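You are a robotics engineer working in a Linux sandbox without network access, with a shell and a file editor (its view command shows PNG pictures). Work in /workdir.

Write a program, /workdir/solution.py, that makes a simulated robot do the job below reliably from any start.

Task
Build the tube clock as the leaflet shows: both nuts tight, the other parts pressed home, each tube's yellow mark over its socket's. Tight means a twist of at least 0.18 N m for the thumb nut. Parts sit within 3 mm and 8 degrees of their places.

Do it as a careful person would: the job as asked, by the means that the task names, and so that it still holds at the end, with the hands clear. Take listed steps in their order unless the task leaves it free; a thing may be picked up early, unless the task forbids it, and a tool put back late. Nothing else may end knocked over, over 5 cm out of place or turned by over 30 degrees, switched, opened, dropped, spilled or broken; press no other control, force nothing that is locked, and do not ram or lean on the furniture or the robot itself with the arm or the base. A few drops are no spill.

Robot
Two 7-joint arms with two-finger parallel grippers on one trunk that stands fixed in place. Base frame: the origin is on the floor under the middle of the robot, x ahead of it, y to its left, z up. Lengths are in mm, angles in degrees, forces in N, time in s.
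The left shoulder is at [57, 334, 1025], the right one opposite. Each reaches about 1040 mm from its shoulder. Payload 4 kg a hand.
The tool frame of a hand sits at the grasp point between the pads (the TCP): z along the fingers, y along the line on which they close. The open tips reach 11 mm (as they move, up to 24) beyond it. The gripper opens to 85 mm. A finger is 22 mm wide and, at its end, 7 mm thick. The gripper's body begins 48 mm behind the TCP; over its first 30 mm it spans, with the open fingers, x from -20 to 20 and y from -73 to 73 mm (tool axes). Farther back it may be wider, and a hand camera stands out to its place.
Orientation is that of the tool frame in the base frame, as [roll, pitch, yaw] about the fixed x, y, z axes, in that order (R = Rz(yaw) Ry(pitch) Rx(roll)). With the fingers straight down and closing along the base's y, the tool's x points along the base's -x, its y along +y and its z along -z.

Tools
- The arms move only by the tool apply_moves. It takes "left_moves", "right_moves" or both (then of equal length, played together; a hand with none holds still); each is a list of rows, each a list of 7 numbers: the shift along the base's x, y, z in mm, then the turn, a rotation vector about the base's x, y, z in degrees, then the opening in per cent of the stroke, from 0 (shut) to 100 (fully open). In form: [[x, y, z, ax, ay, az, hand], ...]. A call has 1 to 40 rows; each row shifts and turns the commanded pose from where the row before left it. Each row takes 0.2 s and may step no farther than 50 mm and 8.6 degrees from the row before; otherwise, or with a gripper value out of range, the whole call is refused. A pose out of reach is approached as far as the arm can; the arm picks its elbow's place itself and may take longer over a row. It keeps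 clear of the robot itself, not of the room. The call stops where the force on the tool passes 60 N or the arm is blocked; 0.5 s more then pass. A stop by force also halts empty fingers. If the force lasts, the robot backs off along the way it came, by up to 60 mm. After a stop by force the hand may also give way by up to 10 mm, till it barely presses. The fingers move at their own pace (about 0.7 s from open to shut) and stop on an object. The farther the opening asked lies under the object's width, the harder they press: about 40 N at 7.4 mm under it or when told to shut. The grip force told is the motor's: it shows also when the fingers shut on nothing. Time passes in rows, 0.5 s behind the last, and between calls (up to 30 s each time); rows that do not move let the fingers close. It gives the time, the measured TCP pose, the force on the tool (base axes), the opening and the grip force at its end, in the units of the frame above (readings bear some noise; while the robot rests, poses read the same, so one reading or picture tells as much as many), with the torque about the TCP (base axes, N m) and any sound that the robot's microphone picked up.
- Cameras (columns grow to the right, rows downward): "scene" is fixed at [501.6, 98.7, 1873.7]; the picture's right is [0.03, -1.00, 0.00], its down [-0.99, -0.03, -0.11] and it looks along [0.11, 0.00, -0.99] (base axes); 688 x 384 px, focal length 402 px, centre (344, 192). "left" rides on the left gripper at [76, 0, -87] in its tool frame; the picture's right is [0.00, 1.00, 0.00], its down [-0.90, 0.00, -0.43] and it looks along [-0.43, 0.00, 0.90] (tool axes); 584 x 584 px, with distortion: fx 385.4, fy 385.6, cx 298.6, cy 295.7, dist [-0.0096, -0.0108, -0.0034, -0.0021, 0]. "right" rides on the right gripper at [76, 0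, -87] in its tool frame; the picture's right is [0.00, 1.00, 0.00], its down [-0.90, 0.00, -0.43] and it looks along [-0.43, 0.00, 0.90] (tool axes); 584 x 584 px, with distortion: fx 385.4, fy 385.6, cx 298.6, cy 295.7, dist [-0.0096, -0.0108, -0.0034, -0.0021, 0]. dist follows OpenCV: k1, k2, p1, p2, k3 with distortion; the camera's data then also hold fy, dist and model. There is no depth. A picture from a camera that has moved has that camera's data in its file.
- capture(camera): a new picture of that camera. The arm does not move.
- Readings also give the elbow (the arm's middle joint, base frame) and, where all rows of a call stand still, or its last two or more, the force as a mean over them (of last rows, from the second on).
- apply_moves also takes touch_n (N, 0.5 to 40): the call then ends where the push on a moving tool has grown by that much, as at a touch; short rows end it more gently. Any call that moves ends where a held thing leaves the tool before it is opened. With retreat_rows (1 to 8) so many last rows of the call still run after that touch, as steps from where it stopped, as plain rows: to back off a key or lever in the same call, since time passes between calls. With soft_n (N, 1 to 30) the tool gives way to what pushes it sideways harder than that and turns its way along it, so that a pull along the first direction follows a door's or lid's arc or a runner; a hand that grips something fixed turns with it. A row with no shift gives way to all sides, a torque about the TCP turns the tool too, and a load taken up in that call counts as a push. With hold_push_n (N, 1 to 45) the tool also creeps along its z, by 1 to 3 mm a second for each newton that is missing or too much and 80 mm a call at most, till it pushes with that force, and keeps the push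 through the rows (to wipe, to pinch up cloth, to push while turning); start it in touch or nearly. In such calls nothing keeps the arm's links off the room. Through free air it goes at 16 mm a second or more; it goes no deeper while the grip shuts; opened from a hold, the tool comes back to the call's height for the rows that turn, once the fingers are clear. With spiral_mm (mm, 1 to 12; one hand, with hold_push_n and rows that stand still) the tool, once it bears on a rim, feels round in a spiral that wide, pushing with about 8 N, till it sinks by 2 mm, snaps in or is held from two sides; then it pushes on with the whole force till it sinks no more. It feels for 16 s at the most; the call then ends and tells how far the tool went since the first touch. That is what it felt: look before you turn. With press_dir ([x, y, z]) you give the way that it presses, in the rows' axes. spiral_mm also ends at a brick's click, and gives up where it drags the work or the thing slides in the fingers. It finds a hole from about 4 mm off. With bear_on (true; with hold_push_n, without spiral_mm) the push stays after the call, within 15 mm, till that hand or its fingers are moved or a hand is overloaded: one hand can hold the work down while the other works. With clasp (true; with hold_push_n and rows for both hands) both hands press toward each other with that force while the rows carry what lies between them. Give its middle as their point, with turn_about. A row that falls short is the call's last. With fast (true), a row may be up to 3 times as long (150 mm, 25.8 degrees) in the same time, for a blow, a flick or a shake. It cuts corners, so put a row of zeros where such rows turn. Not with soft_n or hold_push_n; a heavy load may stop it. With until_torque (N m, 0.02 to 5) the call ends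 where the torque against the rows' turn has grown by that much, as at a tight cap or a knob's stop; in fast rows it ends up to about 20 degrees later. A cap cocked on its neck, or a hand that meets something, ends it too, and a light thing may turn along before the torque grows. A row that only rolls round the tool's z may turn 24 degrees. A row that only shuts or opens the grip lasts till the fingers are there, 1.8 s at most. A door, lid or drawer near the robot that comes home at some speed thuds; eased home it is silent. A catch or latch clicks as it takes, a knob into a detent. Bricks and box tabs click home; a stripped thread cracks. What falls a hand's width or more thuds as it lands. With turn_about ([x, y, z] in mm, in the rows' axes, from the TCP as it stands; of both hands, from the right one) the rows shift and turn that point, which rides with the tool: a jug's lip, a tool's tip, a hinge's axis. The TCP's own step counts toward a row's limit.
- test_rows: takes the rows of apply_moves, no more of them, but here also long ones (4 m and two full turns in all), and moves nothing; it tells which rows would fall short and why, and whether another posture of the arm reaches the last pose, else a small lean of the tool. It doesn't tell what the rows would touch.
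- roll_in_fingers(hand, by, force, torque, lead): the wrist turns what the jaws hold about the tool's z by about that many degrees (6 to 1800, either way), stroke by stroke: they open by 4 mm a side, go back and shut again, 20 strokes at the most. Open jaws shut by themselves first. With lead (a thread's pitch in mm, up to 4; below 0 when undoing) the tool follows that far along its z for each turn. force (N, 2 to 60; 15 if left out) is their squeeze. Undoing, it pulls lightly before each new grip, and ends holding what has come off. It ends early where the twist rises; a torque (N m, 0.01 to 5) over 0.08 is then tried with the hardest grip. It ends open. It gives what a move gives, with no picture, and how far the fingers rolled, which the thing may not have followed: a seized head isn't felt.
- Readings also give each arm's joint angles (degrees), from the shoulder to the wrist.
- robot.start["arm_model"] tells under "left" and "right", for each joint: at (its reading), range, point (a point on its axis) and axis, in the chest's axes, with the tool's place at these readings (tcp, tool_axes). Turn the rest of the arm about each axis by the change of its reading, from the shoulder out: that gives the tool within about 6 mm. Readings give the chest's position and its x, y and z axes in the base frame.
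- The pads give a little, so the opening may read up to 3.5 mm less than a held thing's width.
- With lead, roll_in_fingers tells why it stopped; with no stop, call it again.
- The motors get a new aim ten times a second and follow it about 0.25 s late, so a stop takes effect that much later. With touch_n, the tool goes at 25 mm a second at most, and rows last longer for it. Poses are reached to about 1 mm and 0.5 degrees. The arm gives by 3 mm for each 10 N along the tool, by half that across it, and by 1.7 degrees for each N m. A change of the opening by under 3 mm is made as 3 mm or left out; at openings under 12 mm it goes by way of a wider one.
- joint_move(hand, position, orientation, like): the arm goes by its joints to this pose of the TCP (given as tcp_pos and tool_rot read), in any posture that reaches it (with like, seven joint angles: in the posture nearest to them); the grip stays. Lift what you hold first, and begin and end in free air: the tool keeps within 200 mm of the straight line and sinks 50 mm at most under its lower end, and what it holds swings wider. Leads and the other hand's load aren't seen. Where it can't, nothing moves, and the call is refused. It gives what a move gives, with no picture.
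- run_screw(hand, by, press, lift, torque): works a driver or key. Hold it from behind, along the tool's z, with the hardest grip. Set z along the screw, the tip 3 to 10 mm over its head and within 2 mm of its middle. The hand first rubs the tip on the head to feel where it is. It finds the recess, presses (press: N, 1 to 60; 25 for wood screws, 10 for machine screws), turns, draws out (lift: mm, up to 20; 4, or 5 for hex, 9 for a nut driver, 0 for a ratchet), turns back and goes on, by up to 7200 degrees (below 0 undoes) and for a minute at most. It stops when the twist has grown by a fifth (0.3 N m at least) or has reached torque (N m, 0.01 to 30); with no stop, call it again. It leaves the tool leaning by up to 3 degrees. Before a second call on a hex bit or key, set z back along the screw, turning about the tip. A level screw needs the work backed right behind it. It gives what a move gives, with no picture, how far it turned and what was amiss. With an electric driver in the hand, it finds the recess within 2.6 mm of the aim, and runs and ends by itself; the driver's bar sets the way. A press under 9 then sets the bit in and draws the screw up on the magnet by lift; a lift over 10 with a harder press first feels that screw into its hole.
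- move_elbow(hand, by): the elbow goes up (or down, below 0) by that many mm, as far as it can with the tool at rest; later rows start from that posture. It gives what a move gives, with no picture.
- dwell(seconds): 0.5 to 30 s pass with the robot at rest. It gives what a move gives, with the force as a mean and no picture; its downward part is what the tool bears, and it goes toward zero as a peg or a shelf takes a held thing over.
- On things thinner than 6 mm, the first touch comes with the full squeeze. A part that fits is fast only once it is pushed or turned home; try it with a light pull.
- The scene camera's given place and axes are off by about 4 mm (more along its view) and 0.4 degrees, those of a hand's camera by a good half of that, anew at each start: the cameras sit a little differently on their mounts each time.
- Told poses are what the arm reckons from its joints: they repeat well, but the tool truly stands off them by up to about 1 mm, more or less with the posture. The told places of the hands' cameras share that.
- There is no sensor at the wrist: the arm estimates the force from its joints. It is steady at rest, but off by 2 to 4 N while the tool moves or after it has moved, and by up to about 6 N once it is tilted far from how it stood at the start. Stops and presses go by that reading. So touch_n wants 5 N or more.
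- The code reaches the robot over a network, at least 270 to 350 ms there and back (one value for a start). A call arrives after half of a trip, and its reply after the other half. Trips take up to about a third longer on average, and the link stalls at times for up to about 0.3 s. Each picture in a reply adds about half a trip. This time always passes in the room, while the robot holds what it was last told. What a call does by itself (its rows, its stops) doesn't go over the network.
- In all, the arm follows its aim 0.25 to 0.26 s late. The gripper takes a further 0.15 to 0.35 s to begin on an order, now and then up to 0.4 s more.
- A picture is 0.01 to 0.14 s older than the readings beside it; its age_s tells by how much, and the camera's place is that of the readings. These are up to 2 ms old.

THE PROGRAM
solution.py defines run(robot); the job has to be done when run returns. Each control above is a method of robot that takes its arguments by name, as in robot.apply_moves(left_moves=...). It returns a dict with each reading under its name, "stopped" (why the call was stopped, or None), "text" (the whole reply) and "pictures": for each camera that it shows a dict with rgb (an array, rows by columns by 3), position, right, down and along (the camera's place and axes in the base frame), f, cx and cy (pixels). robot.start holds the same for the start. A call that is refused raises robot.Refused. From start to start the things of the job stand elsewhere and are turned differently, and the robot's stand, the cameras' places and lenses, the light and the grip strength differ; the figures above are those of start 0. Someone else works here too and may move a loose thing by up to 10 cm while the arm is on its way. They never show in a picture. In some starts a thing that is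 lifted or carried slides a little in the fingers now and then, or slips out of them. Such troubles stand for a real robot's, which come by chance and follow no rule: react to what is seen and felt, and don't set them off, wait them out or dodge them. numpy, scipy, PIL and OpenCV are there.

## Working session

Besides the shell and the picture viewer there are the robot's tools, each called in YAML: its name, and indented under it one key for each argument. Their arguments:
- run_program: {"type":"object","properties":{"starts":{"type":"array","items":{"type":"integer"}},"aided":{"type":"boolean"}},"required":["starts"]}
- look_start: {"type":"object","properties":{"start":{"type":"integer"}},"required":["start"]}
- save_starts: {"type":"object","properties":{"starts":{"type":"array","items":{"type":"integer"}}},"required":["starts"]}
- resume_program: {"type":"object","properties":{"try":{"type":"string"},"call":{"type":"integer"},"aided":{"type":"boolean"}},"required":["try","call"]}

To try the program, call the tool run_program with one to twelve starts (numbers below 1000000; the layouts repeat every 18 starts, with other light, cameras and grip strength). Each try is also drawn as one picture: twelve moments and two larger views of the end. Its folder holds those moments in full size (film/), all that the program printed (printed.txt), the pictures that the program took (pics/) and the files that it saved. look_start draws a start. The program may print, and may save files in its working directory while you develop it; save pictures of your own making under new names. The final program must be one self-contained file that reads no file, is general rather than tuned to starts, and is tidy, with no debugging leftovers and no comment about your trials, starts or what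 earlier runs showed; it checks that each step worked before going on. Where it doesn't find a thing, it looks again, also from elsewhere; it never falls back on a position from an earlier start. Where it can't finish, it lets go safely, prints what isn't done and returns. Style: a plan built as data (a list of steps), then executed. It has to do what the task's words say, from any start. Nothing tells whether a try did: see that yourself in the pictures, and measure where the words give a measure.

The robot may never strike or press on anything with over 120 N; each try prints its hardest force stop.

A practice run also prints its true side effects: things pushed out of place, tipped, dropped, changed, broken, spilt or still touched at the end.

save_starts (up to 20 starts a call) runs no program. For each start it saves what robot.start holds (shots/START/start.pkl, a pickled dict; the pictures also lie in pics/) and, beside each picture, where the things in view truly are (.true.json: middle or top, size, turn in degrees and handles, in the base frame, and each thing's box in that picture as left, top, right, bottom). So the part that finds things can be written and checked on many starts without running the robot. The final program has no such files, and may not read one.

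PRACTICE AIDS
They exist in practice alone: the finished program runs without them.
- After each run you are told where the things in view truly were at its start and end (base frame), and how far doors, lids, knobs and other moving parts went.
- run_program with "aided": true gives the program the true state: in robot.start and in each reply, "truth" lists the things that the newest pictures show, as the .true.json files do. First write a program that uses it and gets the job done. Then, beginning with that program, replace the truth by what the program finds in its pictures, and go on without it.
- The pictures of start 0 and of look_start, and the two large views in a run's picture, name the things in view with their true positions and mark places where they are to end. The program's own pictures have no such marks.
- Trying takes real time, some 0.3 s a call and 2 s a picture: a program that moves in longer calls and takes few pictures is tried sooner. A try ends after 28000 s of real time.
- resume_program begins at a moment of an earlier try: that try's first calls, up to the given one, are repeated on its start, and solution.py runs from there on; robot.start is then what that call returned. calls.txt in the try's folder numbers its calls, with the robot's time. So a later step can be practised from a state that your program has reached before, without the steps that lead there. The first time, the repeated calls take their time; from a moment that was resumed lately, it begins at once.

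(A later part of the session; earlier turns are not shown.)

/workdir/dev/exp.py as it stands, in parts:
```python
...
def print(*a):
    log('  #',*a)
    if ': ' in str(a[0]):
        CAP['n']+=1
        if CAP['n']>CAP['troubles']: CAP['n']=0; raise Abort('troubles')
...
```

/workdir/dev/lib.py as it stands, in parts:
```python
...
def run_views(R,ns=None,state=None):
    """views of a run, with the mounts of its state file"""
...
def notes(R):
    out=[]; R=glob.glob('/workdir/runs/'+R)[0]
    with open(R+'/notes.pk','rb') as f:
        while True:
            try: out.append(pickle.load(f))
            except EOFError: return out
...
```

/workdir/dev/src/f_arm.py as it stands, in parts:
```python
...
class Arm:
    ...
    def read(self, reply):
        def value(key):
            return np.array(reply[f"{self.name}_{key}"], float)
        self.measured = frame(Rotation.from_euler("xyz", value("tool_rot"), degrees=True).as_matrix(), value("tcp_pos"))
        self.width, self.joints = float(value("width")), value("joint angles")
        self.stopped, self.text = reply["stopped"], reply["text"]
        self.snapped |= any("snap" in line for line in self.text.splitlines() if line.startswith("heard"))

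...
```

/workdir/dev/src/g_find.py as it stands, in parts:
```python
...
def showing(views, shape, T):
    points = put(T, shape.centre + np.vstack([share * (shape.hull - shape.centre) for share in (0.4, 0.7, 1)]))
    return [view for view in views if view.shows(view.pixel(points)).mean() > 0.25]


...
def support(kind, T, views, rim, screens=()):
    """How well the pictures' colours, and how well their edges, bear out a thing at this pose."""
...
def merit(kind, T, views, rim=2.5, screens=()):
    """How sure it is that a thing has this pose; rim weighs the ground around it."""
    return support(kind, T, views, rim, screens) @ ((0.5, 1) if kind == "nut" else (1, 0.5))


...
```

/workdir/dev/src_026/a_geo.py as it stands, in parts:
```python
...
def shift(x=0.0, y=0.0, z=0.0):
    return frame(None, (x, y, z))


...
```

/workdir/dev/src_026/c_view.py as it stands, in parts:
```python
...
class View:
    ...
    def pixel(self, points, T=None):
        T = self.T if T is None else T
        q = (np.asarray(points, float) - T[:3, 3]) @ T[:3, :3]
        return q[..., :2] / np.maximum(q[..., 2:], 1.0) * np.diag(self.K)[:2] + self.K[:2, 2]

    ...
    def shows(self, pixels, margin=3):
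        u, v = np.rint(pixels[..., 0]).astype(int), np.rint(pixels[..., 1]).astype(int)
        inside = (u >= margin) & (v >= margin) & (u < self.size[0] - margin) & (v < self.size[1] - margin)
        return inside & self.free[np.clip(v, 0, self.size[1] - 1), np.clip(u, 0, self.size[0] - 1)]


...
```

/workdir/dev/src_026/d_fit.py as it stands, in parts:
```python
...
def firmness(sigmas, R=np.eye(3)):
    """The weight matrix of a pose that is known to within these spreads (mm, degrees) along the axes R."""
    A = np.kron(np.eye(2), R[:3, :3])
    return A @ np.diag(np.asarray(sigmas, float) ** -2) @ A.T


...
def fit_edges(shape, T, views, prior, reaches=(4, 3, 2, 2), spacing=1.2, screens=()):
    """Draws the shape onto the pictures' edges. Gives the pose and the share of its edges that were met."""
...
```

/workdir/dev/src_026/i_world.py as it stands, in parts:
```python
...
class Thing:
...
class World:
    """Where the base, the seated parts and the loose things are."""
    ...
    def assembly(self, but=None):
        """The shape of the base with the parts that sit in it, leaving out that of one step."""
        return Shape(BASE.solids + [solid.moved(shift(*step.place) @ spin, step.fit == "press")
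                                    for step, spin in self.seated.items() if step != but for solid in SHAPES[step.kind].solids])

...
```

```bash
cd /workdir && cat dev/exp.py dev/lib.py dev/stub.py; cat /tmp/ed.py; cat dev/brief.sh dev/troubles.sh
```

```text
exec(open('/workdir/dev/lib.py').read())
import traceback,builtins,shutil
LOG=open('log.txt','a')
def log(*a): builtins.print(*a,file=LOG,flush=True)
class Abort(Exception): pass
CAP=dict(t=None,n=0,secs=1400,troubles=3)
def print(*a):
    log('  #',*a)
    if ': ' in str(a[0]):
        CAP['n']+=1
        if CAP['n']>CAP['troubles']: CAP['n']=0; raise Abort('troubles')
def down(yaw=0,tilt=0): return downward(yaw,tilt)
class Spy:
    """logs every call"""
    def __init__(s,robot,n=0): s.robot=robot; s.start=robot.start; s.Refused=robot.Refused; s.n=n; s.truth=robot.start.get('truth'); s.last=robot.start; s.mute=False
    def __getattr__(s,name):
        def f(**k):
            if CAP['t'] and time.time()-CAP['t']>CAP['secs']: CAP['t']=None; raise Abort('time')
            s.n+=1
            try: r=getattr(s.robot,name)(**k)
            except s.Refused as e: log(s.n,name,'REFUSED',e); s.n-=1; raise
            if name=='capture':
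                s.truth=r.get('truth'); h=k['camera']; s.shot=s.n
                pickle.dump({'pic':r['pictures'][h],'hand':h,'truth':s.truth,'w':s.last.get(h+'_width')},open('c%03d.pkl'%s.n,'wb')); return r
            if name=='test_rows': log(s.n,'test',r['text'][:300]); return r
            s.last=r; h=k.get('hand') or ('left' if 'left_moves' in k else 'right')
            o={a:b for a,b in k.items() if not a.endswith('_moves') and a not in('hand','like','orientation','position')}
            log(s.n,name[:5],h[0],*(['%s=%s'%(a,np.round(b,2).tolist()) for a,b in o.items()]),r[h+'_tcp_pos'],'F',r[h+'_contact_force'],*(['M',r[h+'_torque']] if o else []),'w',r[h+'_width'],round(r[h+'_gripper_force']),'J',np.round(r[h+'_joint angles']).astype(int).tolist()[2:],'t',round(r['t']))
            for l in r['text'].split('\n'):
                if l and not l.startswith(('left_','right_','t:','chest','right joints','left joints')): log('    >',l.replace("; the commanded pose now lies on the row's line, as far along as the tool got",'').replace('the force on the tool changed by as much as was asked','TOUCH')[:260])
            return r
        return f
def save(name,v,items,**k):
    try: cv2.imwrite(name+'.png',overlay(v,items,**k))
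    except Exception as e: log('nosave',e)
def wrap(cls,name):
    def deco(g):
        f=getattr(cls,name); setattr(cls,name,lambda self,*a,**k: g(f,self,*a,**k))
    return deco
SPY=[None]
def note(*a):
    with open('notes.pk','ab') as f: pickle.dump((SPY[0].shot,*a),f)
def truth_of(kind,T):
    c=middle(kind,T); ts=[t for t in SPY[0].truth or [] if kind in t['name']]
    if not ts: return ''
    t=min(ts,key=lambda t:np.linalg.norm(t['centre']-c)); return 'err %s tilt %s/%.0f'%((c-t['centre']).round(1),t['tilt'],angle(T[:3,2],UP))+(' yaw %s/%.0f'%(t.get('yaw'),heading(T)) if kind in('tube',*MODULES) else '')
@wrap(Arm,'look')
def _(f,arm):
    v=f(arm); v.n=SPY[0].shot; return v
@wrap(Job,'see_grasp')
def _(f,job,arm,*views):
    g=arm.grasp; t=time.time(); r=f(job,arm,*views); T=views[0].tool@arm.grasp; note('grasp',arm.part.kind,g,arm.grasp,[(v.n,v.T) for v in views])
    log('  grasp',[v.n for v in views],gap(g,arm.grasp).round(1),np.round(r,2),truth_of(arm.part.kind,T),'%.0fs'%(time.time()-t))
    for v in views: save('o%03dg'%v.n,v,[(arm.part.shape,T)],size=380,pad=30)
    return r
@wrap(Job,'views_of_seat')
def _(f,job,arm,step,T,watched):
    vs=f(job,arm,step,T,watched); note('seat',step.name,T,job.world.base.pose,[(v.n,v.T) for v in vs])
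    if watched: log('  watch',*([vs[1].n,gap(vs[1].tool@arm.partner.mount,vs[1].T).round(1)] if len(vs)>1 else ['LOST']))
    return vs
@wrap(Job,'post_watch')
def _(f,job,arm,step,T,tools):
    r=f(job,arm,step,T,tools); e=(arm.partner.pose@MOUNT)[:3,3]-T[:3,3]; log('  post',r,'az %.0f dip %.0f far %.0f'%(np.degrees(np.arctan2(-e[1],-e[0])),90-angle(e,UP),np.linalg.norm(e))); return r
@wrap(Job,'see_base')
def _(f,job,arm,view,*a,**k):
    g=job.world.base.pose; r=f(job,arm,view,*a,**k); B=job.world.base.pose
    log('  base',SPY[0].shot,gap(g,B)[[0,1,2,5]].round(1),np.round(r,2),B[:3,3].round(1),[t['centre'][:2] for t in SPY[0].truth or [] if 'base' in t['name']]); note('base',B); save('o%03db'%SPY[0].shot,view,[(SHAPES['base'],B)],box=(0,0,584,584),s=1.2); return r
@wrap(World,'locate')
def _(f,w,thing,views,radius):
    g=thing.pose; t=time.time(); T,s=f(w,thing,views,radius); note('locate',thing.kind,g,T,s,radius,len(views))
    log('  locate',SPY[0].shot,thing.kind,radius,gap(g,T).round(1),round(s,2),truth_of(thing.kind,T),'%.0fs'%(time.time()-t)); save('o%03dl'%SPY[0].shot,views[-1],[(thing.shape,T)],size=380,pad=30); return T,s
@wrap(Route,'pick')
def _(f,r,*a,**k):
    t=time.time(); p=f(r,*a,**k); log('  pick',round(p.cost,1),*([p.arm.name,'tilt %.0f'%tilt(p.tool),'w',r.holds.widths[p.hold],'gape',p.gape,'flaw %.1f'%r.holds.flaws[p.hold]] if p.arm else []),'%.0fs'%(time.time()-t)); return p
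@wrap(Route,'next_move')
def _(f,r,*a,**k):
    m=f(r,*a,**k); log('  move',m[0]); return m
def dump(job,tag):
    w=job.world
    if not w.base: return
    st=dict(arms=[{k:(v if k!='part' else v and (v.kind,v.pose)) for k,v in a.__dict__.items() if k not in('robot','partner')} for a in job.arms],
            world={k:v for k,v in w.__dict__.items() if k not in('bench','loose','seated','base','bumps')},bumps=[([s.points for s in sh.solids],T) for sh,T in w.bumps],base=w.base.pose,bench=w.bench.__dict__|{'mat':w.bench.mat.points},
            loose=[(t.kind,t.pose,t.sureness) for t in w.loose],seated={s.name:v for s,v in w.seated.items()},fast=[s.name for s in job.fast],n=SPY[0].n,t=SPY[0].last['t'],start=SPY[0].start)
    pickle.dump(st,open('s%03d.pk'%SPY[0].n,'wb')); log('== state',SPY[0].n,tag,'real %.0f'%(time.time()-T0))
    d='/workdir/states'; os.makedirs(d,exist_ok=True); shutil.copy('s%03d.pk'%SPY[0].n,d+'/%s.pk'%key(SPY[0].last))
@wrap(Job,'survey')
def _(f,job):
    f(job); dump(job,'survey'); log('  stock',*['%s%s%.2f'%(t.kind[:2],middle(t.kind,t.pose)[:2].astype(int),t.sureness) for t in job.world.loose])
def key(r): return '%.1f_%.0f_%.0f'%(r['t'],r['left_tcp_pos'][0]*10,r['right_tcp_pos'][0]*10)
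def begin(robot):
    if robot.start['t']==0:
        SPY[0]=Spy(robot); pickle.dump(robot.start,open('start.pkl','wb')); return Job(SPY[0])
    me=np.array(key(robot.start).split('_'),float); f=min(glob.glob('/workdir/states/*.pk'),key=lambda f:(np.abs(np.array(os.path.basename(f)[:-3].split('_'),float)-me)@(1,.3,.3),-os.path.getmtime(f))); log('resume',f,me)
    st=pickle.load(open(f,'rb')); SPY[0]=Spy(robot,st['n']); return restore(st,SPY[0])
T0=time.time()
def drive(robot,plan=None):
    job=begin(robot); bad=[]
    for step in plan or PLAN:
        if step in job.fast: continue
        dump(job,step.name); CAP.update(t=time.time(),n=0)
        try: job.carry_out(step)
        except Exception as e:
            log(traceback.format_exc()); bad.append(step.name+' '+repr(e)[:70]); CAP['t']=None
            try: job.finish()
            except Exception as e: log(traceback.format_exc()); bad.append('FINISH '+repr(e)[:70]); break
            if len(bad)>2 or not job.world.base or step.kind=='plate': break
    CAP['t']=None
    try: job.finish()
    except Exception as e: log(traceback.format_exc()); bad.append('FINISH '+repr(e)[:70])
    log('== end',bad,'real %.0f'%(time.time()-T0)); builtins.print(bad or 'ALL','real %.0f'%(time.time()-T0))
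import glob,pickle,sys,os,json,time
for _f in sorted(glob.glob('/workdir/dev/src/*.py')): exec(compile(open(_f).read(),_f,'exec'))
np.set_printoptions(suppress=True,precision=2,linewidth=170)
SHAPES['base']=BASE; LOOKS['base']=Looks(BASE)
def loadviews(R):
    cams=pickle.load(open(R+'/cams.pk','rb')); V={}
    for n,T in cams.items():
        v=View(pickle.load(open(f'{R}/{n}.pkl','rb'))['pic'],T)
        v.free[340:,:180]=0; v.free[340:,410:]=0; v.free[530:]=0
        V[n]=v
    return V
def ortho(v,T,xr,yr,z,s=5,grid=10):
    X,Y=np.meshgrid(np.arange(xr[0],xr[1],1/s),np.arange(yr[1],yr[0],-1/s))
    im=cv2.remap(v.rgb,v.pixel(put(T,np.dstack([X,Y,X*0+z]))).astype(np.float32),None,cv2.INTER_CUBIC)[:,:,::-1].copy()
    im=(255*(im/255.)**0.7).astype(np.uint8)
    for x in range(int(np.ceil(xr[0]/grid))*grid,xr[1],grid):
        for y in range(int(np.ceil(yr[0]/grid))*grid,yr[1],grid):
            cv2.drawMarker(im,(int((x-xr[0])*s),int((yr[1]-y)*s)),(255,0,255),0,5)
        cv2.putText(im,str(x),(int((x-xr[0])*s)-8,12),0,0.4,(0,255,255))
    for y in range(int(np.ceil(yr[0]/grid))*grid,yr[1],grid): cv2.putText(im,str(y),(0,int((yr[1]-y)*s)+4),0,0.4,(0,255,255))
    return im
def overlay(v,items,s=3,pad=12,box=None,gamma=0.7,sp=0.8,size=None):
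    P=[]
    for sh,T in items:
        p,_=sh.outline(put(inv(T),v.eye),sp); P.append(v.pixel(put(T,p)))
    P=np.vstack(P)
    if box is None:
        lo=np.clip(P.min(0)-pad,0,560).astype(int); hi=np.clip(P.max(0)+pad,24,584).astype(int)
        if size: 
            c=(lo+hi)//2; h=max(hi-lo)//2; lo=c-h; hi=c+h; s=size/(2*h)
    else: lo,hi=np.array(box[:2]),np.array(box[2:])
    M=np.array([[s,0,-lo[0]*s],[0,s,-lo[1]*s]],float)
    im=cv2.warpAffine(v.rgb,M,tuple(np.rint((hi-lo)*s).astype(int)),flags=cv2.INTER_CUBIC)[:,:,::-1]
    im=(255*(im/255.)**gamma).astype(np.uint8)
    for q in (P-lo)*s: 
        x,y=int(round(q[0])),int(round(q[1]))
        if 0<=x<im.shape[1] and 0<=y<im.shape[0]: im[y,x]=(255,0,255)
    return im[::-1,::-1].copy()
def tile(ims,cols,name='/workdir/pics/a.png'):
    H=max(i.shape[0] for i in ims);W=max(i.shape[1] for i in ims);n=(len(ims)+cols-1)//cols
    M=np.zeros((n*H,min(cols,len(ims))*W,3),np.uint8)
    for k,i in enumerate(ims): M[k//cols*H:k//cols*H+i.shape[0],k%cols*W:k%cols*W+i.shape[1]]=i
    cv2.imwrite(name,M)
from scipy.spatial import cKDTree
def anchor(sh,pts):
    """each outline point as a mix of two corners"""
    a,b=sh.edges[:,0],sh.edges[:,1]; d=b-a; L=(d*d).sum(1)
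    t=np.clip(np.einsum('nek,ek->ne',pts[:,None]-a,d)/L,0,1)
    e=np.linalg.norm(a+t[...,None]*d-pts[:,None],axis=2).argmin(1)
    # corner indices within the owning solid
    own=np.concatenate([[k]*len(s.edges) for k,s in enumerate(sh.solids)]).astype(int); off=np.r_[0,np.cumsum([len(s.points) for s in sh.solids])]
    ia=np.array([off[own[k]]+np.linalg.norm(sh.solids[own[k]].points-a[k],axis=1).argmin() for k in e],int)
    ib=np.array([off[own[k]]+np.linalg.norm(sh.solids[own[k]].points-b[k],axis=1).argmin() for k in e],int)
    return ia,ib,t[np.arange(len(pts)),e][:,None]
def paramfit(build,par,free,obs,poses,pose_sig,view_sig=(.3,.3,.3,.05,.05,.05),reaches=(6,4,3,2,2,2),sp=1.5,verbose=True):
    """obs: list of (view, pose index). poses: list of 4x4. pose_sig: 6 sigmas (step prior)"""
    par=dict(par); poses=list(poses); nf=len(free); dv=np.zeros((len(obs),6)); T0=[v.T.copy() for v,_ in obs]; P0=list(poses)
    for reach in reaches:
        sh=build(par); D=[(build({**par,k:par[k]+0.01}).corners-sh.corners)/0.01 for k in free]
        N=nf+6*len(poses)+6*len(obs); H=np.zeros((N,N)); g=np.zeros(N); rs=[]
        for n,(v,pi) in enumerate(obs):
            T=poses[pi]; p,al=sh.outline(put(inv(T),v.eye),sp)
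            W,uv,nr,w=edge_matches(v,put(T,p),al@T[:3,:3].T,reach)
            if len(W)<5: continue
            ia,ib,t=anchor(sh,put(inv(T),W)); u0=v.pixel(W)
            G=np.stack([((v.pixel(W+0.01*e)-u0)*nr).sum(1)/0.01 for e in np.eye(3)],1)
            r=((uv-u0)*nr).sum(1); w=w/(1+(r/(0.25*reach))**2)**2/0.5**2/4; rs.append(r[w>0.1])
            J=np.zeros((len(W),N))
            for k,d in enumerate(D): J[:,k]=(G*((d[ia]*(1-t)+d[ib]*t)@T[:3,:3].T)).sum(1)
            o=nf+6*pi; J[:,o:o+3]=G; J[:,o+3:o+6]=np.radians(np.cross(W-T[:3,3],G))
            o=nf+6*len(poses)+6*n; J[:,o:o+3]=-G; J[:,o+3:o+6]=-np.radians(np.cross(W-v.eye,G))
            H+=J.T@(J*w[:,None]); g+=J.T@(w*r)
        sig=np.r_[np.full(nf,2.),np.tile(pose_sig,len(poses)),np.tile(view_sig,len(obs))]
        x0=np.r_[np.zeros(nf),np.concatenate([gap(a,b) for a,b in zip(P0,poses)]),dv.ravel()]
        C=np.linalg.inv(H+np.diag(sig**-2.)); x=C@(g-x0/sig**2)
        for k,name in enumerate(free): par[name]+=x[k]
        poses=[nudged(T,x[nf+6*i:nf+6*i+6]) for i,T in enumerate(poses)]
        dv+=x[nf+6*len(poses):].reshape(-1,6)
        for (v,_),T,d in zip(obs,T0,dv): v.T=nudged(T,d)
    if verbose:
        print('med',np.median(np.abs(np.concatenate(rs))).round(3),' '.join('%s=%.2f(%.2f)'%(k,par[k],np.sqrt(C[i,i])) for i,k in enumerate(free)))
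        for a,b in zip(P0,poses): print('  pose moved',gap(a,b))
    return par,poses
def loadrun(R):
    V={}
    for pre in 'LR':
        fs=sorted(glob.glob(f'{R}/{pre}[0-9]*.pkl')); pics=[pickle.load(open(f,'rb'))['pic'] for f in fs]
        if not fs: continue
        X,met=find_mount(pics,85.1); print(pre,gap(MOUNT,X),round(met,2))
        for f,p in zip(fs,pics):
            v=View(p); v.T=v.told@inv(MOUNT)@X; v.free[340:,:190]=0; v.free[340:,410:]=0; v.free[530:]=0; V[f[-7:-4]]=v
    return V
class Stub:
    def __init__(s,start): s.start=start
def survey_run(n):
    R=glob.glob(f'/workdir/runs/0[01][019]_start{n}')[0]
    rb=Stub(pickle.load(open(R+'/start.pkl','rb'))); arms={h:Arm(rb,h) for h in ('left','right')}
    P=[pickle.load(open(f,'rb')) for f in sorted(glob.glob(R+'/c*.pkl'))]
    S,C=[],[]
    for h,a in arms.items():
        ps=[p for p in P if p['hand']==h]; k=8 if h=='left' else 6
        f=f'{R}/mount_{h}.npy'
        if not os.path.exists(f): np.save(f,find_mount([p['pic'] for p in ps[:k]],85.1))
        a.mount=np.load(f); recast(a,[p['pic'] for p in ps[:k]])
        for i,p in enumerate(ps): (S if i<k else C).append((a,p))
    return arms,S,C,pickle.load(open(R+'/truth.pk','rb'))
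def crop(v,c,half=22,size=220,gamma=.7,items=()):
    uv=v.pixel(np.array(c,float)); h=half*v.K[0,0]/np.linalg.norm(np.array(c)-v.eye); s=size/(2*h); lo=uv-h
    im=cv2.warpAffine(v.rgb,np.array([[s,0,-lo[0]*s],[0,s,-lo[1]*s]]),(size,size),flags=cv2.INTER_CUBIC)[:,:,::-1]
    im=(255*(im/255.)**gamma).astype(np.uint8)
    for sh,T in items:
        p,_=sh.outline(put(inv(T),v.eye),1.0)
        for q in np.rint((v.pixel(put(T,p))-lo)*s).astype(int):
            if 0<=q[0]<size and 0<=q[1]<size: im[q[1],q[0]]=(255,0,255)
    return im
def load_world(n):
    d,base,cl,loose=pickle.load(open(f'/tmp/world{n}.pk','rb')); w=World(); w.bench=Bench.__new__(Bench); w.bench.misled=[]; w.bench.__dict__.update(d); w.bench.mat=Solid(d['mat'],'mat')
    w.base,w.clutter,w.loose=Thing('base',base),cl,[Thing(*t) for t in loose]; return w
def run_views(R,ns=None,state=None):
    """views of a run, with the mounts of its state file"""
    R=glob.glob('/workdir/runs/'+R+('' if R[-1]=='/' else '*'))[0]; st=pickle.load(open(state or sorted(glob.glob(R+'/s[0-9]*.pk'))[0],'rb')); arms={}
    for d in st['arms']:
        a=Arm.__new__(Arm); a.__dict__.update(d); arms[a.name]=a
        if 'cast' not in d: recast(a,[p['pic'] for p in (pickle.load(open(f,'rb')) for f in sorted(glob.glob(R+'/c[0-9]*.pkl'))[:14]) if p['hand']==a.name])
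    V={}
    for n in ns or [int(f[-7:-4]) for f in sorted(glob.glob(R+'/c[0-9]*.pkl'))]:
        p=pickle.load(open(R+'/c%03d.pkl'%n,'rb')); a=arms[p['hand']]; a.width=p['w']; V[n]=a.view(p['pic']); V[n].truth=p['truth']; V[n].hand=p['hand']; V[n].width=p['w']
    return V
def notes(R):
    out=[]; R=glob.glob('/workdir/runs/'+R)[0]
    with open(R+'/notes.pk','rb') as f:
        while True:
            try: out.append(pickle.load(f))
            except EOFError: return out
def label(im,t): cv2.putText(im,str(t),(3,13),0,0.45,(0,255,255)); return im
def recast(a,pics):
    a.cast=np.ones(3); a.width=85.1
    a.cast=np.median([colour_gain(a.view(p).bench,np.ones(3),((0.7,0.17,0.2),(0.5,0.1,0.12),(0.35,0.08,0.1))) for p in pics],0)
def restore(st,robot=None):
    job=Job.__new__(Job); job.arms=[]; w=job.world=World(); w.__dict__.update(st['world'])
    for d in st['arms']:
        a=Arm(Stub(st['start']),d['name']); a.__dict__.update({k:v for k,v in d.items() if k not in('limits','berth')}); a.robot=robot; a.part=a.part and Thing(*a.part); job.arms.append(a)
    job.arms[0].partner,job.arms[1].partner=job.arms[::-1]
    w.bench=Bench.__new__(Bench); w.bench.misled=[]; w.bench.__dict__.update(st['bench']); w.bench.mat=Solid(st['bench']['mat'],'mat')
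    w.bumps=[(Shape([Solid(p,'black') for p in ps]),T) for ps,T in st.get('bumps',[])]
    w.loose=[Thing(*t) for t in st['loose']]; w.seated={s:st['seated'][s.name] for s in PLAN if s.name in st['seated']}; w.base=Thing('base',st.get('base',w.base)); w.rebuild()
    job.fast={s for s in PLAN if s.name in st.get('fast',st['seated'])}
    return job
def job_of(R,n): return restore(pickle.load(open(glob.glob('/workdir/runs/'+R)[0]+'/s%03d.pk'%n,'rb')))
exec(open('/workdir/dev/exp.py').read())
def run(robot): drive(robot)
import re
def sub(f,a,b,n=1):
    p='/workdir/dev/src/'+f; s=open(p).read()
    assert s.count(a)==n,(f,s.count(a),a[:70]); open(p,'w').write(s.replace(a,b))
# brief.sh RUN [from-pattern] [to-pattern]: log without plain moves
awk -v a="${2:-== state}" -v b="${3:-ZZZZ}" '$0~a{on=1} on&&$0~b{exit} on' runs/$1*/log.txt | grep -v -E '^[0-9]+ apply [lr] \[' | cut -c1-${W:-190}
# troubles.sh RUN: troubles per try
for d in $(ls -d runs/$1_start* | sort -V); do echo "-- $d grip $(grep -oE ' w [0-9.]+ [0-9]{2} ' $d/log.txt | awk '{print $3}' | sort | uniq -c | sort -rn | head -1 | awk '{print $2}')"; awk '/^[0-9]+ /{n=$1} /^  # [a-z ]+( [0-9])?: /{sub(/^  # /,""); if($0==last){c++} else {if(last)printf "%s%s\n",(c?" x" c+1:""),""; printf "  %s %s",n,substr($0,1,90); c=0}; last=$0} END{if(last)print (c?" x" c+1:"")}' $d/log.txt; done
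```

```bash
cd /workdir && for s in 10 5 3; do echo "--- $s"; grep -n -A14 "hold_push_n=8 " runs/026_start$s/log.txt | cut -c1-200 | head -24; done; grep -h -B3 -A6 "left the tool\|no longer\|has left" runs/026_start*/log.txt | cut -c1-220 | head -70
```

```text
--- 10
536:328 apply r hold_push_n=8 press_dir=[0, 0, -1] [739.1, 43.8, 832.9] F [-2.4, 2.3, 6.2] M [-0.45, 0.2, 0.07] w 48.0 23 J [-28, 26, -2, 71, 73] t 704
537-329 apply r [715.7, 40.8, 832.7] F [9.1, 3.8, 2.4] w 48.0 23 J [-28, 41, -2, 61, 73] t 708
538-330 apply r [715.7, 40.8, 832.6] F [0.4, 3.6, -0.2] w 55.7 0 J [-28, 41, -2, 61, 73] t 711
539-331 apply r [710.4, 42.1, 853.3] F [3.3, 2.3, -1.2] w 56.4 2 J [-28, 40, -2, 64, 72] t 713
540-  base 332 [ 0.6  1.6  0.  -0.4] 0.87 [690.1  48.1 762.1] []
541-  watch 333 [-0.4 -0.5  0.2  0.   0.1  0. ]
542-  # confirm [  0.7  -0.4   2.   -0.2 -15.    0.1] 0.9 [np.float64(0.93), np.float64(0.71)]  True
543-  # cover plate: the plate isn't in its place
544-334 apply l [738.2, 114.4, 921.7] F [-0.9, 0.2, -0.9] w 84.7 0 J [15, 42, -60, 85, -75] t 717
545-335 apply r [708.4, 44.0, 862.9] F [0.5, 3.9, 0.2] w 55.7 0 J [-28, 40, -3, 65, 71] t 719
546-336 apply l [419.2, 479.7, 1059.7] F [0.0, -0.1, 0.2] w 84.7 0 J [19, 92, -4, 78, 27] t 722
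547-337 apply r [421.2, -479.5, 1060.3] F [-0.5, -0.1, -0.4] w 85.2 0 J [1, 91, 0, 78, 23] t 727
548-338 apply l [654.8, 2.0, 901.3] F [0.1, 1.4, -0.6] w 84.7 0 J [13, 68, 1, 50, -33] t 731
549-340 apply l [654.3, 93.0, 902.7] F [1.5, 1.6, -0.6] w 84.7 0 J [12, 80, 1, 42, -26] t 734
550-  locate 341 plate 135 [ 1.1  0.3 -0.5 -0.1 -0.1 -0. ] 1.03 err [ 0.2  0.3 -0.1] tilt 0/0 1s
--- 5
--- 3
440 apply r touch_n=8 [671.2, -140.9, 789.2] F [-0.7, 2.0, -1.3] M [-0.15, -0.32, 0.29] w 41.2 0 J [6, 58, -6, 63, -121] t 910
441 apply r [671.3, -140.9, 789.6] F [-0.8, 2.0, -0.8] w 25.3 44 J [6, 58, -6, 63, -121] t 912
442 apply r [671.1, -140.7, 819.8] F [1.0, -2.0, -0.5] w 0.0 24 J [6, 57, -6, 67, -121] t 913
    > stopped in row 4 (right hand): the held thing left the tool; the commanded pose is now the measured one
  # thumb nut 1: the nut isn't in the right hand as it should be
443 apply l [420.5, 478.3, 1080.4] F [-0.1, 1.1, -0.4] w 85.1 0 J [-47, 87, 12, 82, 10] t 915
444 apply r [670.8, -140.9, 829.7] F [1.2, 1.2, -1.4] w 0.0 24 J [7, 56, -6, 68, -121] t 916
445 apply l [419.8, 480.1, 1059.9] F [-0.4, 2.2, -0.5] w 85.1 0 J [-46, 90, 12, 79, 10] t 917
446 apply r [420.5, -480.1, 1059.8] F [1.1, 1.9, 1.3] w 85.1 0 J [-27, 90, 6, 78, 16] t 922
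447 apply r [610.4, -184.6, 901.7] F [1.2, -0.8, -1.4] w 85.1 0 J [-20, 95, 30, 38, -41] t 924
--
<run_path>.Abort: troubles

629 apply r [670.1, -140.3, 804.3] F [0.0, 1.3, -0.6] w 0.0 35 J [-15, 58, 14, 65, 5] t 1281
    > stopped in row 1 (right hand): the held thing left the tool; the commanded pose is now the measured one
Traceback (most recent call last):
  File "/workdir/dev/src/j_job.py", line 496, in carry_out
    return self.install(step)
           ~~~~~~~~~~~~^^^^^^
  File "/workdir/dev/src/j_job.py", line 457, in install
    arm, spin = self.bring(step)
--
    ~~~~~~~~~~~^^^^^^^^^^^^^^^^
  File "/workdir/dev/src/j_job.py", line 48, in travel
    raise Trouble(f"the {arm.name} arm was stopped on its way: {arm.stopped}")
<run_path>.Trouble: the right arm was stopped on its way: stopped in row 1 (right hand): the held thing left the tool; the commanded pose is now the measured one

630 apply r [420.5, -479.4, 1060.5] F [0.2, -0.6, -0.3] w 0.0 35 J [-7, 91, 1, 78, 21] t 1286
== end ["thumb nut 1 Abort('troubles')", "FINISH Trouble('the right arm was stopped on its way: stopped in row 1 (right"] real 3083grep: runs/026_start5/log.txt: No such file or directory
```

```bash
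cd /workdir && awk '/^4[2-9][0-9] |^5[0-9][0-9] |^6[0-3][0-9] /{on=1} on' runs/026_start3/log.txt | cut -c1-170 | grep -v "^  File\|^    [a-z~^]" | sed -n 1,400p | grep -v -E '^[0-9]+ apply l \[4' | tail -150 | head -130
```

```text
(no output)
```

```bash
cd /workdir && grep -n "" runs/026_start3/log.txt | sed -n '/:4[34][0-9] apply/,$p' | cut -d: -f2- | cut -c1-170 | grep -v "^  File\|^    [a-z~^]" | grep -E "^  |^==|touch|hold|roll|>" | head -130
```

```text
(no output)
```

```bash
cd /workdir && ls runs | tail -30; ls runs/026_start3 | head -5; wc -l runs/026_start3/log.txt; grep -n "thumb nut" runs/026_start3/log.txt | head
```

```text
017_start4
017_start5
017_start6
017_start7
017_start9
018_start24
018_start6
019_start1
019_start2
019_start4
020_start1
021_start1
022_start1
023_start1
024_start1
025_start1
025_start2
025_start4
026_start10
026_start11
026_start13
026_start14
026_start15
026_start18
026_start22
026_start23
026_start27
026_start3
026_start6
026_start8
c004.pkl
c006.pkl
c008.pkl
c010.pkl
c012.pkl
422 runs/026_start3/log.txt
```

```bash
cd /workdir && grep -l "left the tool" runs/026_start*/log.txt; bash dev/troubles.sh 026; f=$(grep -l "left the tool" runs/026_start*/log.txt | head -1); sed -n '/^440 apply/,/^450 /p' $f | cut -c1-170 | head -30; sed -n '/^61[5-9] /,/^630 /p' $f | cut -c1-170 | head -40
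```

```text
runs/026_start23/log.txt
-- runs/026_start3 grip 39
  37 driver module: the driver lies where the fingers can't get at it x4
  208 cover plate: the plate doesn't go in
  210 cover plate: there is no way to seat the plate from this hold x3
-- runs/026_start6 grip 
-- runs/026_start8 grip 28
  220 thumb nut 2: there is no way to seat the nut from this hold x4
-- runs/026_start10 grip 23
  331 cover plate: the plate isn't in its place
  344 cover plate: the plate lies where the fingers can't get at it x3
-- runs/026_start11 grip 28
  45 driver module: the driver has shifted in the fingers x2
  163 power module: the power has shifted in the fingers x4
  637 tube 6: the tube isn't where it was x2
-- runs/026_start13 grip 41
-- runs/026_start14 grip 27
  34 driver module: the driver isn't where it was
  123 cover plate: the plate isn't where it was x4
-- runs/026_start15 grip 31
  533 tube 3: the tube has shifted in the fingers
-- runs/026_start18 grip 25
-- runs/026_start22 grip 
-- runs/026_start23 grip 44
  225 power module: no hold was found in which to seat the power
  401 thumb nut 1: no hold was found in which to seat the nut
  442 thumb nut 1: the nut isn't in the right hand as it should be
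  570 thumb nut 1: no hold was found in which to seat the nut
  628 thumb nut 1: the nut isn't in the right hand as it should be
-- runs/026_start27 grip 36
440 apply r touch_n=8 [671.2, -140.9, 789.2] F [-0.7, 2.0, -1.3] M [-0.15, -0.32, 0.29] w 41.2 0 J [6, 58, -6, 63, -121] t 910
441 apply r [671.3, -140.9, 789.6] F [-0.8, 2.0, -0.8] w 25.3 44 J [6, 58, -6, 63, -121] t 912
442 apply r [671.1, -140.7, 819.8] F [1.0, -2.0, -0.5] w 0.0 24 J [6, 57, -6, 67, -121] t 913
    > stopped in row 4 (right hand): the held thing left the tool; the commanded pose is now the measured one
  # thumb nut 1: the nut isn't in the right hand as it should be
443 apply l [420.5, 478.3, 1080.4] F [-0.1, 1.1, -0.4] w 85.1 0 J [-47, 87, 12, 82, 10] t 915
444 apply r [670.8, -140.9, 829.7] F [1.2, 1.2, -1.4] w 0.0 24 J [7, 56, -6, 68, -121] t 916
445 apply l [419.8, 480.1, 1059.9] F [-0.4, 2.2, -0.5] w 85.1 0 J [-46, 90, 12, 79, 10] t 917
446 apply r [420.5, -480.1, 1059.8] F [1.1, 1.9, 1.3] w 85.1 0 J [-27, 90, 6, 78, 16] t 922
447 apply r [610.4, -184.6, 901.7] F [1.2, -0.8, -1.4] w 85.1 0 J [-20, 95, 30, 38, -41] t 924
449 apply r [610.6, -96.0, 901.5] F [0.4, -1.2, -0.4] w 85.1 0 J [-17, 88, 30, 42, -50] t 927
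  locate 450 nut 135 [ -2.    0.5  -0.2   0.1  -0.1 -30.8] 1.05 err [ 0.  -0.3  0.3] tilt 0/0 3s
  pick 4.5 right tilt 5 w 25.6 gape 16.0 flaw 0.0 0s
  pick 4.5 right tilt 0 w 25.6 gape 16.0 flaw 0.0 0s
451 apply r [630.0, -148.9, 883.9] F [-0.1, 1.8, 1.3] w 71.2 0 J [-30, 65, 24, 70, -20] t 933
  locate 452 nut 8 [-0.3 -0.4  0.1 -0.   0.1  3.9] 1.2 err [-0.2 -0.7  0.5] tilt 0/0 1s
  pick 4.5 right tilt 0 w 25.6 gape 16.0 flaw 0.0 0s
453 apply r [668.9, -140.7, 834.3] F [-0.1, -0.1, -1.4] w 71.2 0 J [-28, 55, 26, 71, -15] t 936
  locate 454 nut 8 [-0.   0.1 -0.2  0.  -0.   0.5] 0.81 err [-0.3 -0.6  0.3] tilt 0/0 1s
  pick 4.5 right tilt 0 w 25.6 gape 16.0 flaw 0.0 0s
455 apply r [669.6, -140.3, 813.8] F [0.5, 0.2, 0.0] w 41.2 0 J [-28, 57, 26, 68, -15] t 940
456 apply r touch_n=8 [669.2, -140.5, 788.8] F [1.4, 1.2, 0.1] M [-0.11, 0.06, 0.25] w 41.2 0 J [-27, 58, 26, 65, -15] t 942
457 apply r [669.3, -140.6, 789.1] F [1.1, 1.5, 0.3] w 25.3 44 J [-28, 58, 26, 65, -14] t 944
458 apply r [669.6, -140.9, 818.8] F [0.0, -1.4, -2.1] w 25.3 44 J [-29, 57, 27, 69, -15] t 946
  grasp [459] [ 0.3 -0.1  0.3 -0.1  0.1 -0. ] 0.78 err [-0.6 -0.2  0. ] tilt 0/0 0s
  move lay down
  pick 4.5 right tilt 0 w 25.6 gape 16.0 flaw 0.0 0s
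  pick 4.5 right tilt 0 w 25.6 gape 16.0 flaw 0.0 0s
  pick 4.5 right tilt 0 w 25.6 gape 16.0 flaw 0.0 0s
  pick 4.5 right tilt 0 w 25.6 gape 16.0 flaw 0.0 0s
615 apply r [670.8, -140.2, 794.2] F [0.7, 0.2, -0.4] w 26.0 43 J [-16, 58, 15, 64, 5] t 1254
616 apply r touch_n=5 [670.6, -139.7, 788.2] F [-0.3, 0.3, 0.5] M [0.23, -0.45, -0.07] w 26.0 44 J [-16, 58, 15, 64, 5] t 1256
    > stopped in row 7 (right hand): TOUCH
617 apply r [670.6, -139.7, 788.3] F [-0.2, 0.2, 0.4] w 35.5 0 J [-16, 58, 15, 64, 5] t 1258
618 apply r [670.5, -139.9, 813.5] F [-0.5, 0.5, -1.7] w 35.5 0 J [-16, 57, 15, 66, 5] t 1260
  pick 4.5 right tilt 5 w 25.6 gape 16.0 flaw 0.0 0s
  pick 4.5 right tilt 0 w 25.6 gape 16.0 flaw 0.0 0s
619 apply r [631.1, -150.0, 884.4] F [0.9, 0.2, -1.1] w 70.5 0 J [-14, 65, 11, 69, -9] t 1262
  locate 620 nut 8 [-0.1 -0.2 -0.1 -0.1  0.1  1.7] 1.21 err [-1.1 -0.2  0.5] tilt 0/0 1s
  pick 4.5 right tilt 0 w 25.6 gape 16.0 flaw 0.0 0s
621 apply r [671.4, -139.8, 835.0] F [-0.4, 0.4, 0.1] w 70.5 0 J [-13, 55, 12, 69, -7] t 1266
  locate 622 nut 8 [ -0.    0.1  -0.3   0.1   0.1 164.2] 0.85 err [-1.1 -0.1  0.2] tilt 0/0 1s
  pick 4.5 right tilt 0 w 25.6 gape 16.0 flaw 0.0 0s
623 apply r [670.1, -140.5, 814.0] F [0.2, 0.3, 1.0] w 41.6 0 J [-13, 57, 11, 66, -7] t 1270
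624 apply r touch_n=8 [670.5, -140.5, 789.2] F [-0.9, 1.8, 0.8] M [-0.08, -0.28, 0.35] w 41.6 0 J [-12, 58, 12, 63, -8] t 1272
625 apply r [670.4, -140.5, 789.1] F [-0.9, 1.6, 0.7] w 25.6 44 J [-12, 58, 12, 63, -8] t 1274
626 apply r [669.9, -140.7, 817.7] F [0.0, 0.6, -0.1] w 25.6 44 J [-12, 57, 11, 67, -7] t 1277
  grasp [627] [-0.  -0.   0.  -0.   0.1  0. ] 0.81 err [-0.6 -0.6 -0.4] tilt 0/0 0s
  move lay down
  pick 4.5 right tilt 0 w 25.6 gape 16.0 flaw 0.0 0s
  pick 4.5 right tilt 0 w 25.6 gape 16.0 flaw 0.0 0s
  pick 4.5 right tilt 0 w 25.6 gape 16.0 flaw 0.0 0s
  pick 4.5 right tilt 0 w 25.6 gape 16.0 flaw 0.0 0s
  pick 4.5 right tilt 0 w 25.6 gape 16.0 flaw 0.0 0s
  pick 4.5 right tilt 0 w 25.6 gape 16.0 flaw 0.0 0s
  pick 4.5 right tilt 0 w 25.6 gape 16.0 flaw 0.0 0s
  pick 4.5 right tilt 0 w 25.6 gape 16.0 flaw 0.0 0s
628 apply r [670.2, -139.4, 804.3] F [1.0, 1.8, -0.4] w 18.1 2 J [-15, 58, 14, 65, 5] t 1280
  # thumb nut 1: the nut isn't in the right hand as it should be
Traceback (most recent call last):
  File "/workdir/dev/src/j_job.py", line 496, in carry_out
    return self.install(step)
           ~~~~~~~~~~~~^^^^^^
  File "/workdir/dev/src/j_job.py", line 457, in install
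    arm, spin = self.bring(step)
                ~~~~~~~~~~^^^^^^
  File "/workdir/dev/src/j_job.py", line 446, in bring
    self.lay_down(arm, detail, route)
    ~~~~~~~~~~~~~^^^^^^^^^^^^^^^^^^^^
  File "/workdir/dev/src/j_job.py", line 307, in lay_down
```

```bash
cd /workdir && grep -h -A3 "roll_ " runs/026_start1[358]/log.txt | cut -c1-250 | head -40; grep -h "# confirm" runs/026_start*/log.txt | awk '{print}' | sed 's/np.float64//g' | cut -c1-130 | sort -t']' -k2,2n | head -20
```

```text
191 roll_ l by=1800 lead=1.0 torque=0.3 force=20 [688.3, 158.3, 856.1] F [0.7, -0.2, 0.9] M [0.11, 0.18, -0.2] w 38.0 0 J [-41, 51, 37, 77, 167] t 493
    > fingers rolled: 750.0
    > strokes: 5
  # rolled 3.9
192 roll_ l by=1800 lead=1.0 torque=0.3 force=20 [688.2, 158.3, 855.4] F [0.2, 0.3, 1.5] M [0.04, 0.14, -0.03] w 38.0 0 J [-36, 52, 32, 74, 159] t 554
    > fingers rolled: 710.0
    > strokes: 5
  # rolled 3.2
193 roll_ l by=1800 lead=1.0 torque=0.3 force=20 [688.1, 158.5, 853.9] F [-0.7, 0.5, 0.6] M [0.06, 0.02, -0.01] w 38.4 0 J [-36, 52, 32, 74, 161] t 615
    > fingers rolled: 720.0
    > strokes: 5
  # rolled 1.7
194 roll_ l by=1800 lead=1.0 torque=0.3 force=20 [688.5, 158.3, 854.3] F [0.3, -0.5, -0.5] M [-0.09, 0.26, -0.09] w 38.4 0 J [-1, 53, 0, 70, 5] t 637
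    > fingers rolled: 1.0
    > strokes: 2
    > stopped: the twist at the wrist rose to the torque asked for
--
236 roll_ r by=1800 lead=1.0 torque=0.3 force=20 [688.7, -58.6, 856.3] F [-0.3, -1.2, 0.9] M [0.14, -0.22, 0.11] w 38.8 0 J [24, 38, -22, 82, -155] t 790
    > fingers rolled: 800.0
    > strokes: 5
  # rolled 4.2
237 roll_ r by=1800 lead=1.0 torque=0.3 force=20 [688.8, -58.3, 855.1] F [-0.2, -0.1, 1.1] M [0.0, -0.15, 0.05] w 38.8 0 J [25, 38, -22, 81, -155] t 852
    > fingers rolled: 720.0
    > strokes: 5
  # rolled 3.0
238 roll_ r by=1800 lead=1.0 torque=0.3 force=20 [688.6, -58.4, 853.4] F [1.3, -1.1, -0.1] M [0.01, 0.04, 0.16] w 39.1 0 J [8, 39, -6, 79, -62] t 919
    > fingers rolled: 656.0
    > strokes: 6
    > stopped: the twist at the wrist rose to the torque asked for
--
258 roll_ l by=1800 lead=1.0 torque=0.3 force=20 [688.9, 207.4, 856.7] F [-0.8, -1.2, 0.5] M [0.14, -0.19, 0.05] w 38.8 0 J [-36, 54, 32, 75, 158] t 655
    > fingers rolled: 1000.0
    > strokes: 6
  # rolled 5.8
259 roll_ l by=1800 lead=1.0 torque=0.3 force=20 [688.3, 207.5, 854.6] F [-0.5, -0.7, -0.8] M [-0.02, -0.19, 0.1] w 38.8 0 J [-36, 54, 31, 74, 159] t 728
    > fingers rolled: 900.0
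    > strokes: 6
  # rolled 3.7
260 roll_ l by=1800 lead=1.0 torque=0.3 force=20 [688.3, 208.5, 854.2] F [-0.6, -1.4, 0.7] M [0.17, -0.34, 0.02] w 39.2 0 J [-12, 54, 10, 71, 54] t 768
    > fingers rolled: 296.0
  # confirm [ 0.1  0.3  0.7  0.5 -0.5  0.1] 0.44 [(0.46), (0.3)]  True
  # confirm [ 0.   0.   0.6 -0.4 -0.4  0.3] 0.45 [(0.45), (0.33)]  True
  # confirm [-0.1  0.1  1.   0.   0.4  0.2] 0.5 [(0.49), (0.38)]  True
  # confirm [ 0.1  0.3  1.8  0.3 -0.3  0. ] 0.52 [(0.54), (0.28)]  True
  # confirm [ 0.1 -0.1  0.7  0.1  0.  -0.1] 0.52 [(0.57), (0.34)]  True
  # confirm [-0.  -0.   0.7 -0.1  0.4 -0.1] 0.52 [(0.51), (0.39)]  True
  # confirm [ 0.  -0.1  0.7  0.4  0.1 -0.1] 0.58 [(0.6), (0.33)]  True
  # confirm [-0.1 -0.1  0.  -0.7  0.2 -0. ] 0.6 [(0.41), (0.71)] 27.440739432675496 True
  # confirm [ 0.   0.   0.6  0.1  0.3 -0.2] 0.61 [(0.59), (0.52)]  True
  # confirm [ 0.  -0.1 -0.2  0.1 -0.2  0.3] 0.61 [(0.56), (0.55)] 36.48055332288951 True
  # confirm [ 0.1 -0.1 -0.  -0.2 -0.1  0.2] 0.61 [(0.42), (0.72)] 27.383742569834624 True
  # confirm [ 0.2 -0.   1.3  0.6 -0.4  0.1] 0.61 [(0.67), (0.29)]  True
  # confirm [-0.1 -0.2  0.1  0.2 -0.1  0. ] 0.61 [(0.55), (0.59)] 31.417940862219172 True
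  # confirm [-0.2  0.2 -0.2  1.   0.3  0.1] 0.62 [(0.57), (0.56)] 28.79511398691964 True
  # confirm [-0.3 -0.2 -0.1  0.3  0.2 -0.1] 0.63 [(0.63), (0.53)] 45.86986044681945 True
  # confirm [ 0.1 -0.2  0.1 -0.5  0.8 -0.1] 0.64 [(0.62), (0.41)]  True
  # confirm [-0.2 -0.2 -0.  -0.6  0.3  0.3] 0.65 [(0.5), (0.71)] 26.63691684677762 True
  # confirm [-0.1  0.2  0.8  0.2  0.4  0.3] 0.66 [(0.69), (0.52)]  True
  # confirm [ 0.  -0.3  0.3 -0.6  1.1 -0. ] 0.67 [(0.71), (0.35)]  True
  # confirm [ 0.  -0.4  1.3 -1.6 -0.2 -0. ] 0.67 [(0.57), (0.66)]  True
```

```bash
cd /workdir && cat > /tmp/t_abs.py <<'E'
exec(open('/workdir/dev/lib.py').read())
import collections
res=collections.defaultdict(list)
for R in ['026_start13/','026_start15/','026_start18/','026_start27/']:
    N=[n for n in notes(R[:-1]) if n[1]=='seat']
    last={}
    for n in N: last[n[2]]=n
    names=[s.name for s in PLAN]
    for i,step in enumerate(PLAN):
        if step.name not in last: continue
        shot,_,name,T,B,vs=last[step.name]
        V=run_views(R,[n for n,_ in vs]); 
        for n,Tv in vs: V[n].T=Tv
        w=World(); w.base=Thing('base',B); w.seated={s:np.eye(4) for s in PLAN[:i+1]}
        for j in range(max(i-1,0),min(i+3,len(PLAN))):
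            st=PLAN[j]
            if st.kind in MODULES and i>2: continue
            P=B@shift(*st.place); screens=[(w.assembly(st),B)]
            for tag,views in (('own',[V[vs[0][0]]]),('watch',[V[n] for n,_ in vs[1:]])):
                if not views or not showing(views,SHAPES[st.kind],P): continue
                if views[0].shows(views[0].pixel(put(P,SHAPES[st.kind].corners))).mean()<0.7: continue
                seen,_=fit_edges(SHAPES[st.kind],P,views,firmness([1,1,1.5,1,1,1]),(5,4,3,2,2),0.7,screens)
                s=support(st.kind,seen,views,0.3,screens)
                res[st.kind,j<=i,tag].append((merit(st.kind,seen,views,0.3,screens),*s))
for k in sorted(res):
    a=np.array(res[k]); print(k,len(a),'merit',a[:,0].min().round(2),np.median(a[:,0]).round(2),a[:,0].max().round(2),'col',a[:,1].min().round(2),a[:,1].max().round(2),'edge',a[:,2].min().round(2),a[:,2].max().round(2))
E
time python3 /tmp/t_abs.py
```

```text
('driver', True, 'own') 8 merit 0.48 0.71 0.84 col 0.16 0.59 edge 0.46 0.72
('driver', True, 'watch') 8 merit 0.57 0.7 0.76 col 0.24 0.46 edge 0.52 0.73
('knob', False, 'own') 8 merit -0.25 -0.16 -0.06 col -0.26 -0.08 edge 0.0 0.06
('knob', False, 'watch') 16 merit -0.49 -0.18 -0.05 col -0.53 -0.07 edge 0.01 0.29
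('knob', True, 'own') 13 merit 0.65 0.76 0.92 col 0.27 0.53 edge 0.65 0.9
('knob', True, 'watch') 16 merit 0.32 0.72 0.87 col 0.17 0.45 edge 0.3 0.84
('lamp', False, 'own') 9 merit -0.42 -0.36 -0.01 col -0.49 -0.09 edge 0.04 0.23
('lamp', False, 'watch') 14 merit -0.37 -0.24 0.11 col -0.44 -0.04 edge 0.12 0.29
('lamp', True, 'own') 12 merit 0.76 0.88 0.95 col 0.36 0.57 edge 0.78 0.88
('lamp', True, 'watch') 16 merit 0.44 0.88 0.94 col 0.12 0.55 edge 0.64 0.89
('nut', False, 'own') 3 merit -0.1 0.18 0.27 col -0.31 0.25 edge 0.06 0.17
('nut', False, 'watch') 11 merit -0.23 0.08 0.37 col -0.51 0.27 edge 0.03 0.35
('nut', True, 'own') 8 merit 0.86 0.91 0.98 col 0.37 0.46 edge 0.67 0.76
('nut', True, 'watch') 11 merit 0.8 0.96 1.05 col 0.27 0.42 edge 0.6 0.89
('plate', False, 'watch') 8 merit -0.33 -0.28 -0.2 col -0.51 -0.36 edge 0.28 0.42
('plate', True, 'own') 4 merit 0.91 0.92 0.96 col 0.44 0.55 edge 0.79 0.94
('plate', True, 'watch') 8 merit 0.73 0.89 0.99 col 0.31 0.53 edge 0.79 0.94
('power', False, 'own') 3 merit 0.1 0.16 0.16 col -0.1 -0.09 edge 0.39 0.53
('power', False, 'watch') 8 merit -0.11 0.01 0.09 col -0.31 -0.1 edge 0.15 0.49
('power', True, 'own') 4 merit 0.46 0.53 0.61 col 0.22 0.32 edge 0.44 0.66
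('power', True, 'watch') 4 merit 0.13 0.17 0.39 col -0.17 0.06 edge 0.48 0.75
('timer', False, 'own') 4 merit 0.06 0.13 0.21 col -0.04 0.05 edge 0.21 0.35
('timer', False, 'watch') 4 merit 0.11 0.13 0.22 col -0.08 0.03 edge 0.29 0.42
('timer', True, 'own') 7 merit 0.6 0.68 0.79 col 0.3 0.47 edge 0.55 0.77
('timer', True, 'watch') 8 merit 0.55 0.6 0.73 col 0.19 0.37 edge 0.51 0.72
('tube', False, 'own') 24 merit -0.26 -0.04 0.1 col -0.36 -0.0 edge 0.13 0.26
('tube', False, 'watch') 48 merit -0.31 -0.06 0.17 col -0.44 0.03 edge 0.12 0.57
('tube', True, 'own') 40 merit 0.44 0.69 0.82 col 0.07 0.43 edge 0.65 0.81
('tube', True, 'watch') 44 merit 0.4 0.67 0.78 col 0.12 0.41 edge 0.52 0.85
real	0m26.144s
user	0m33.517s
sys	0m0.443s
```

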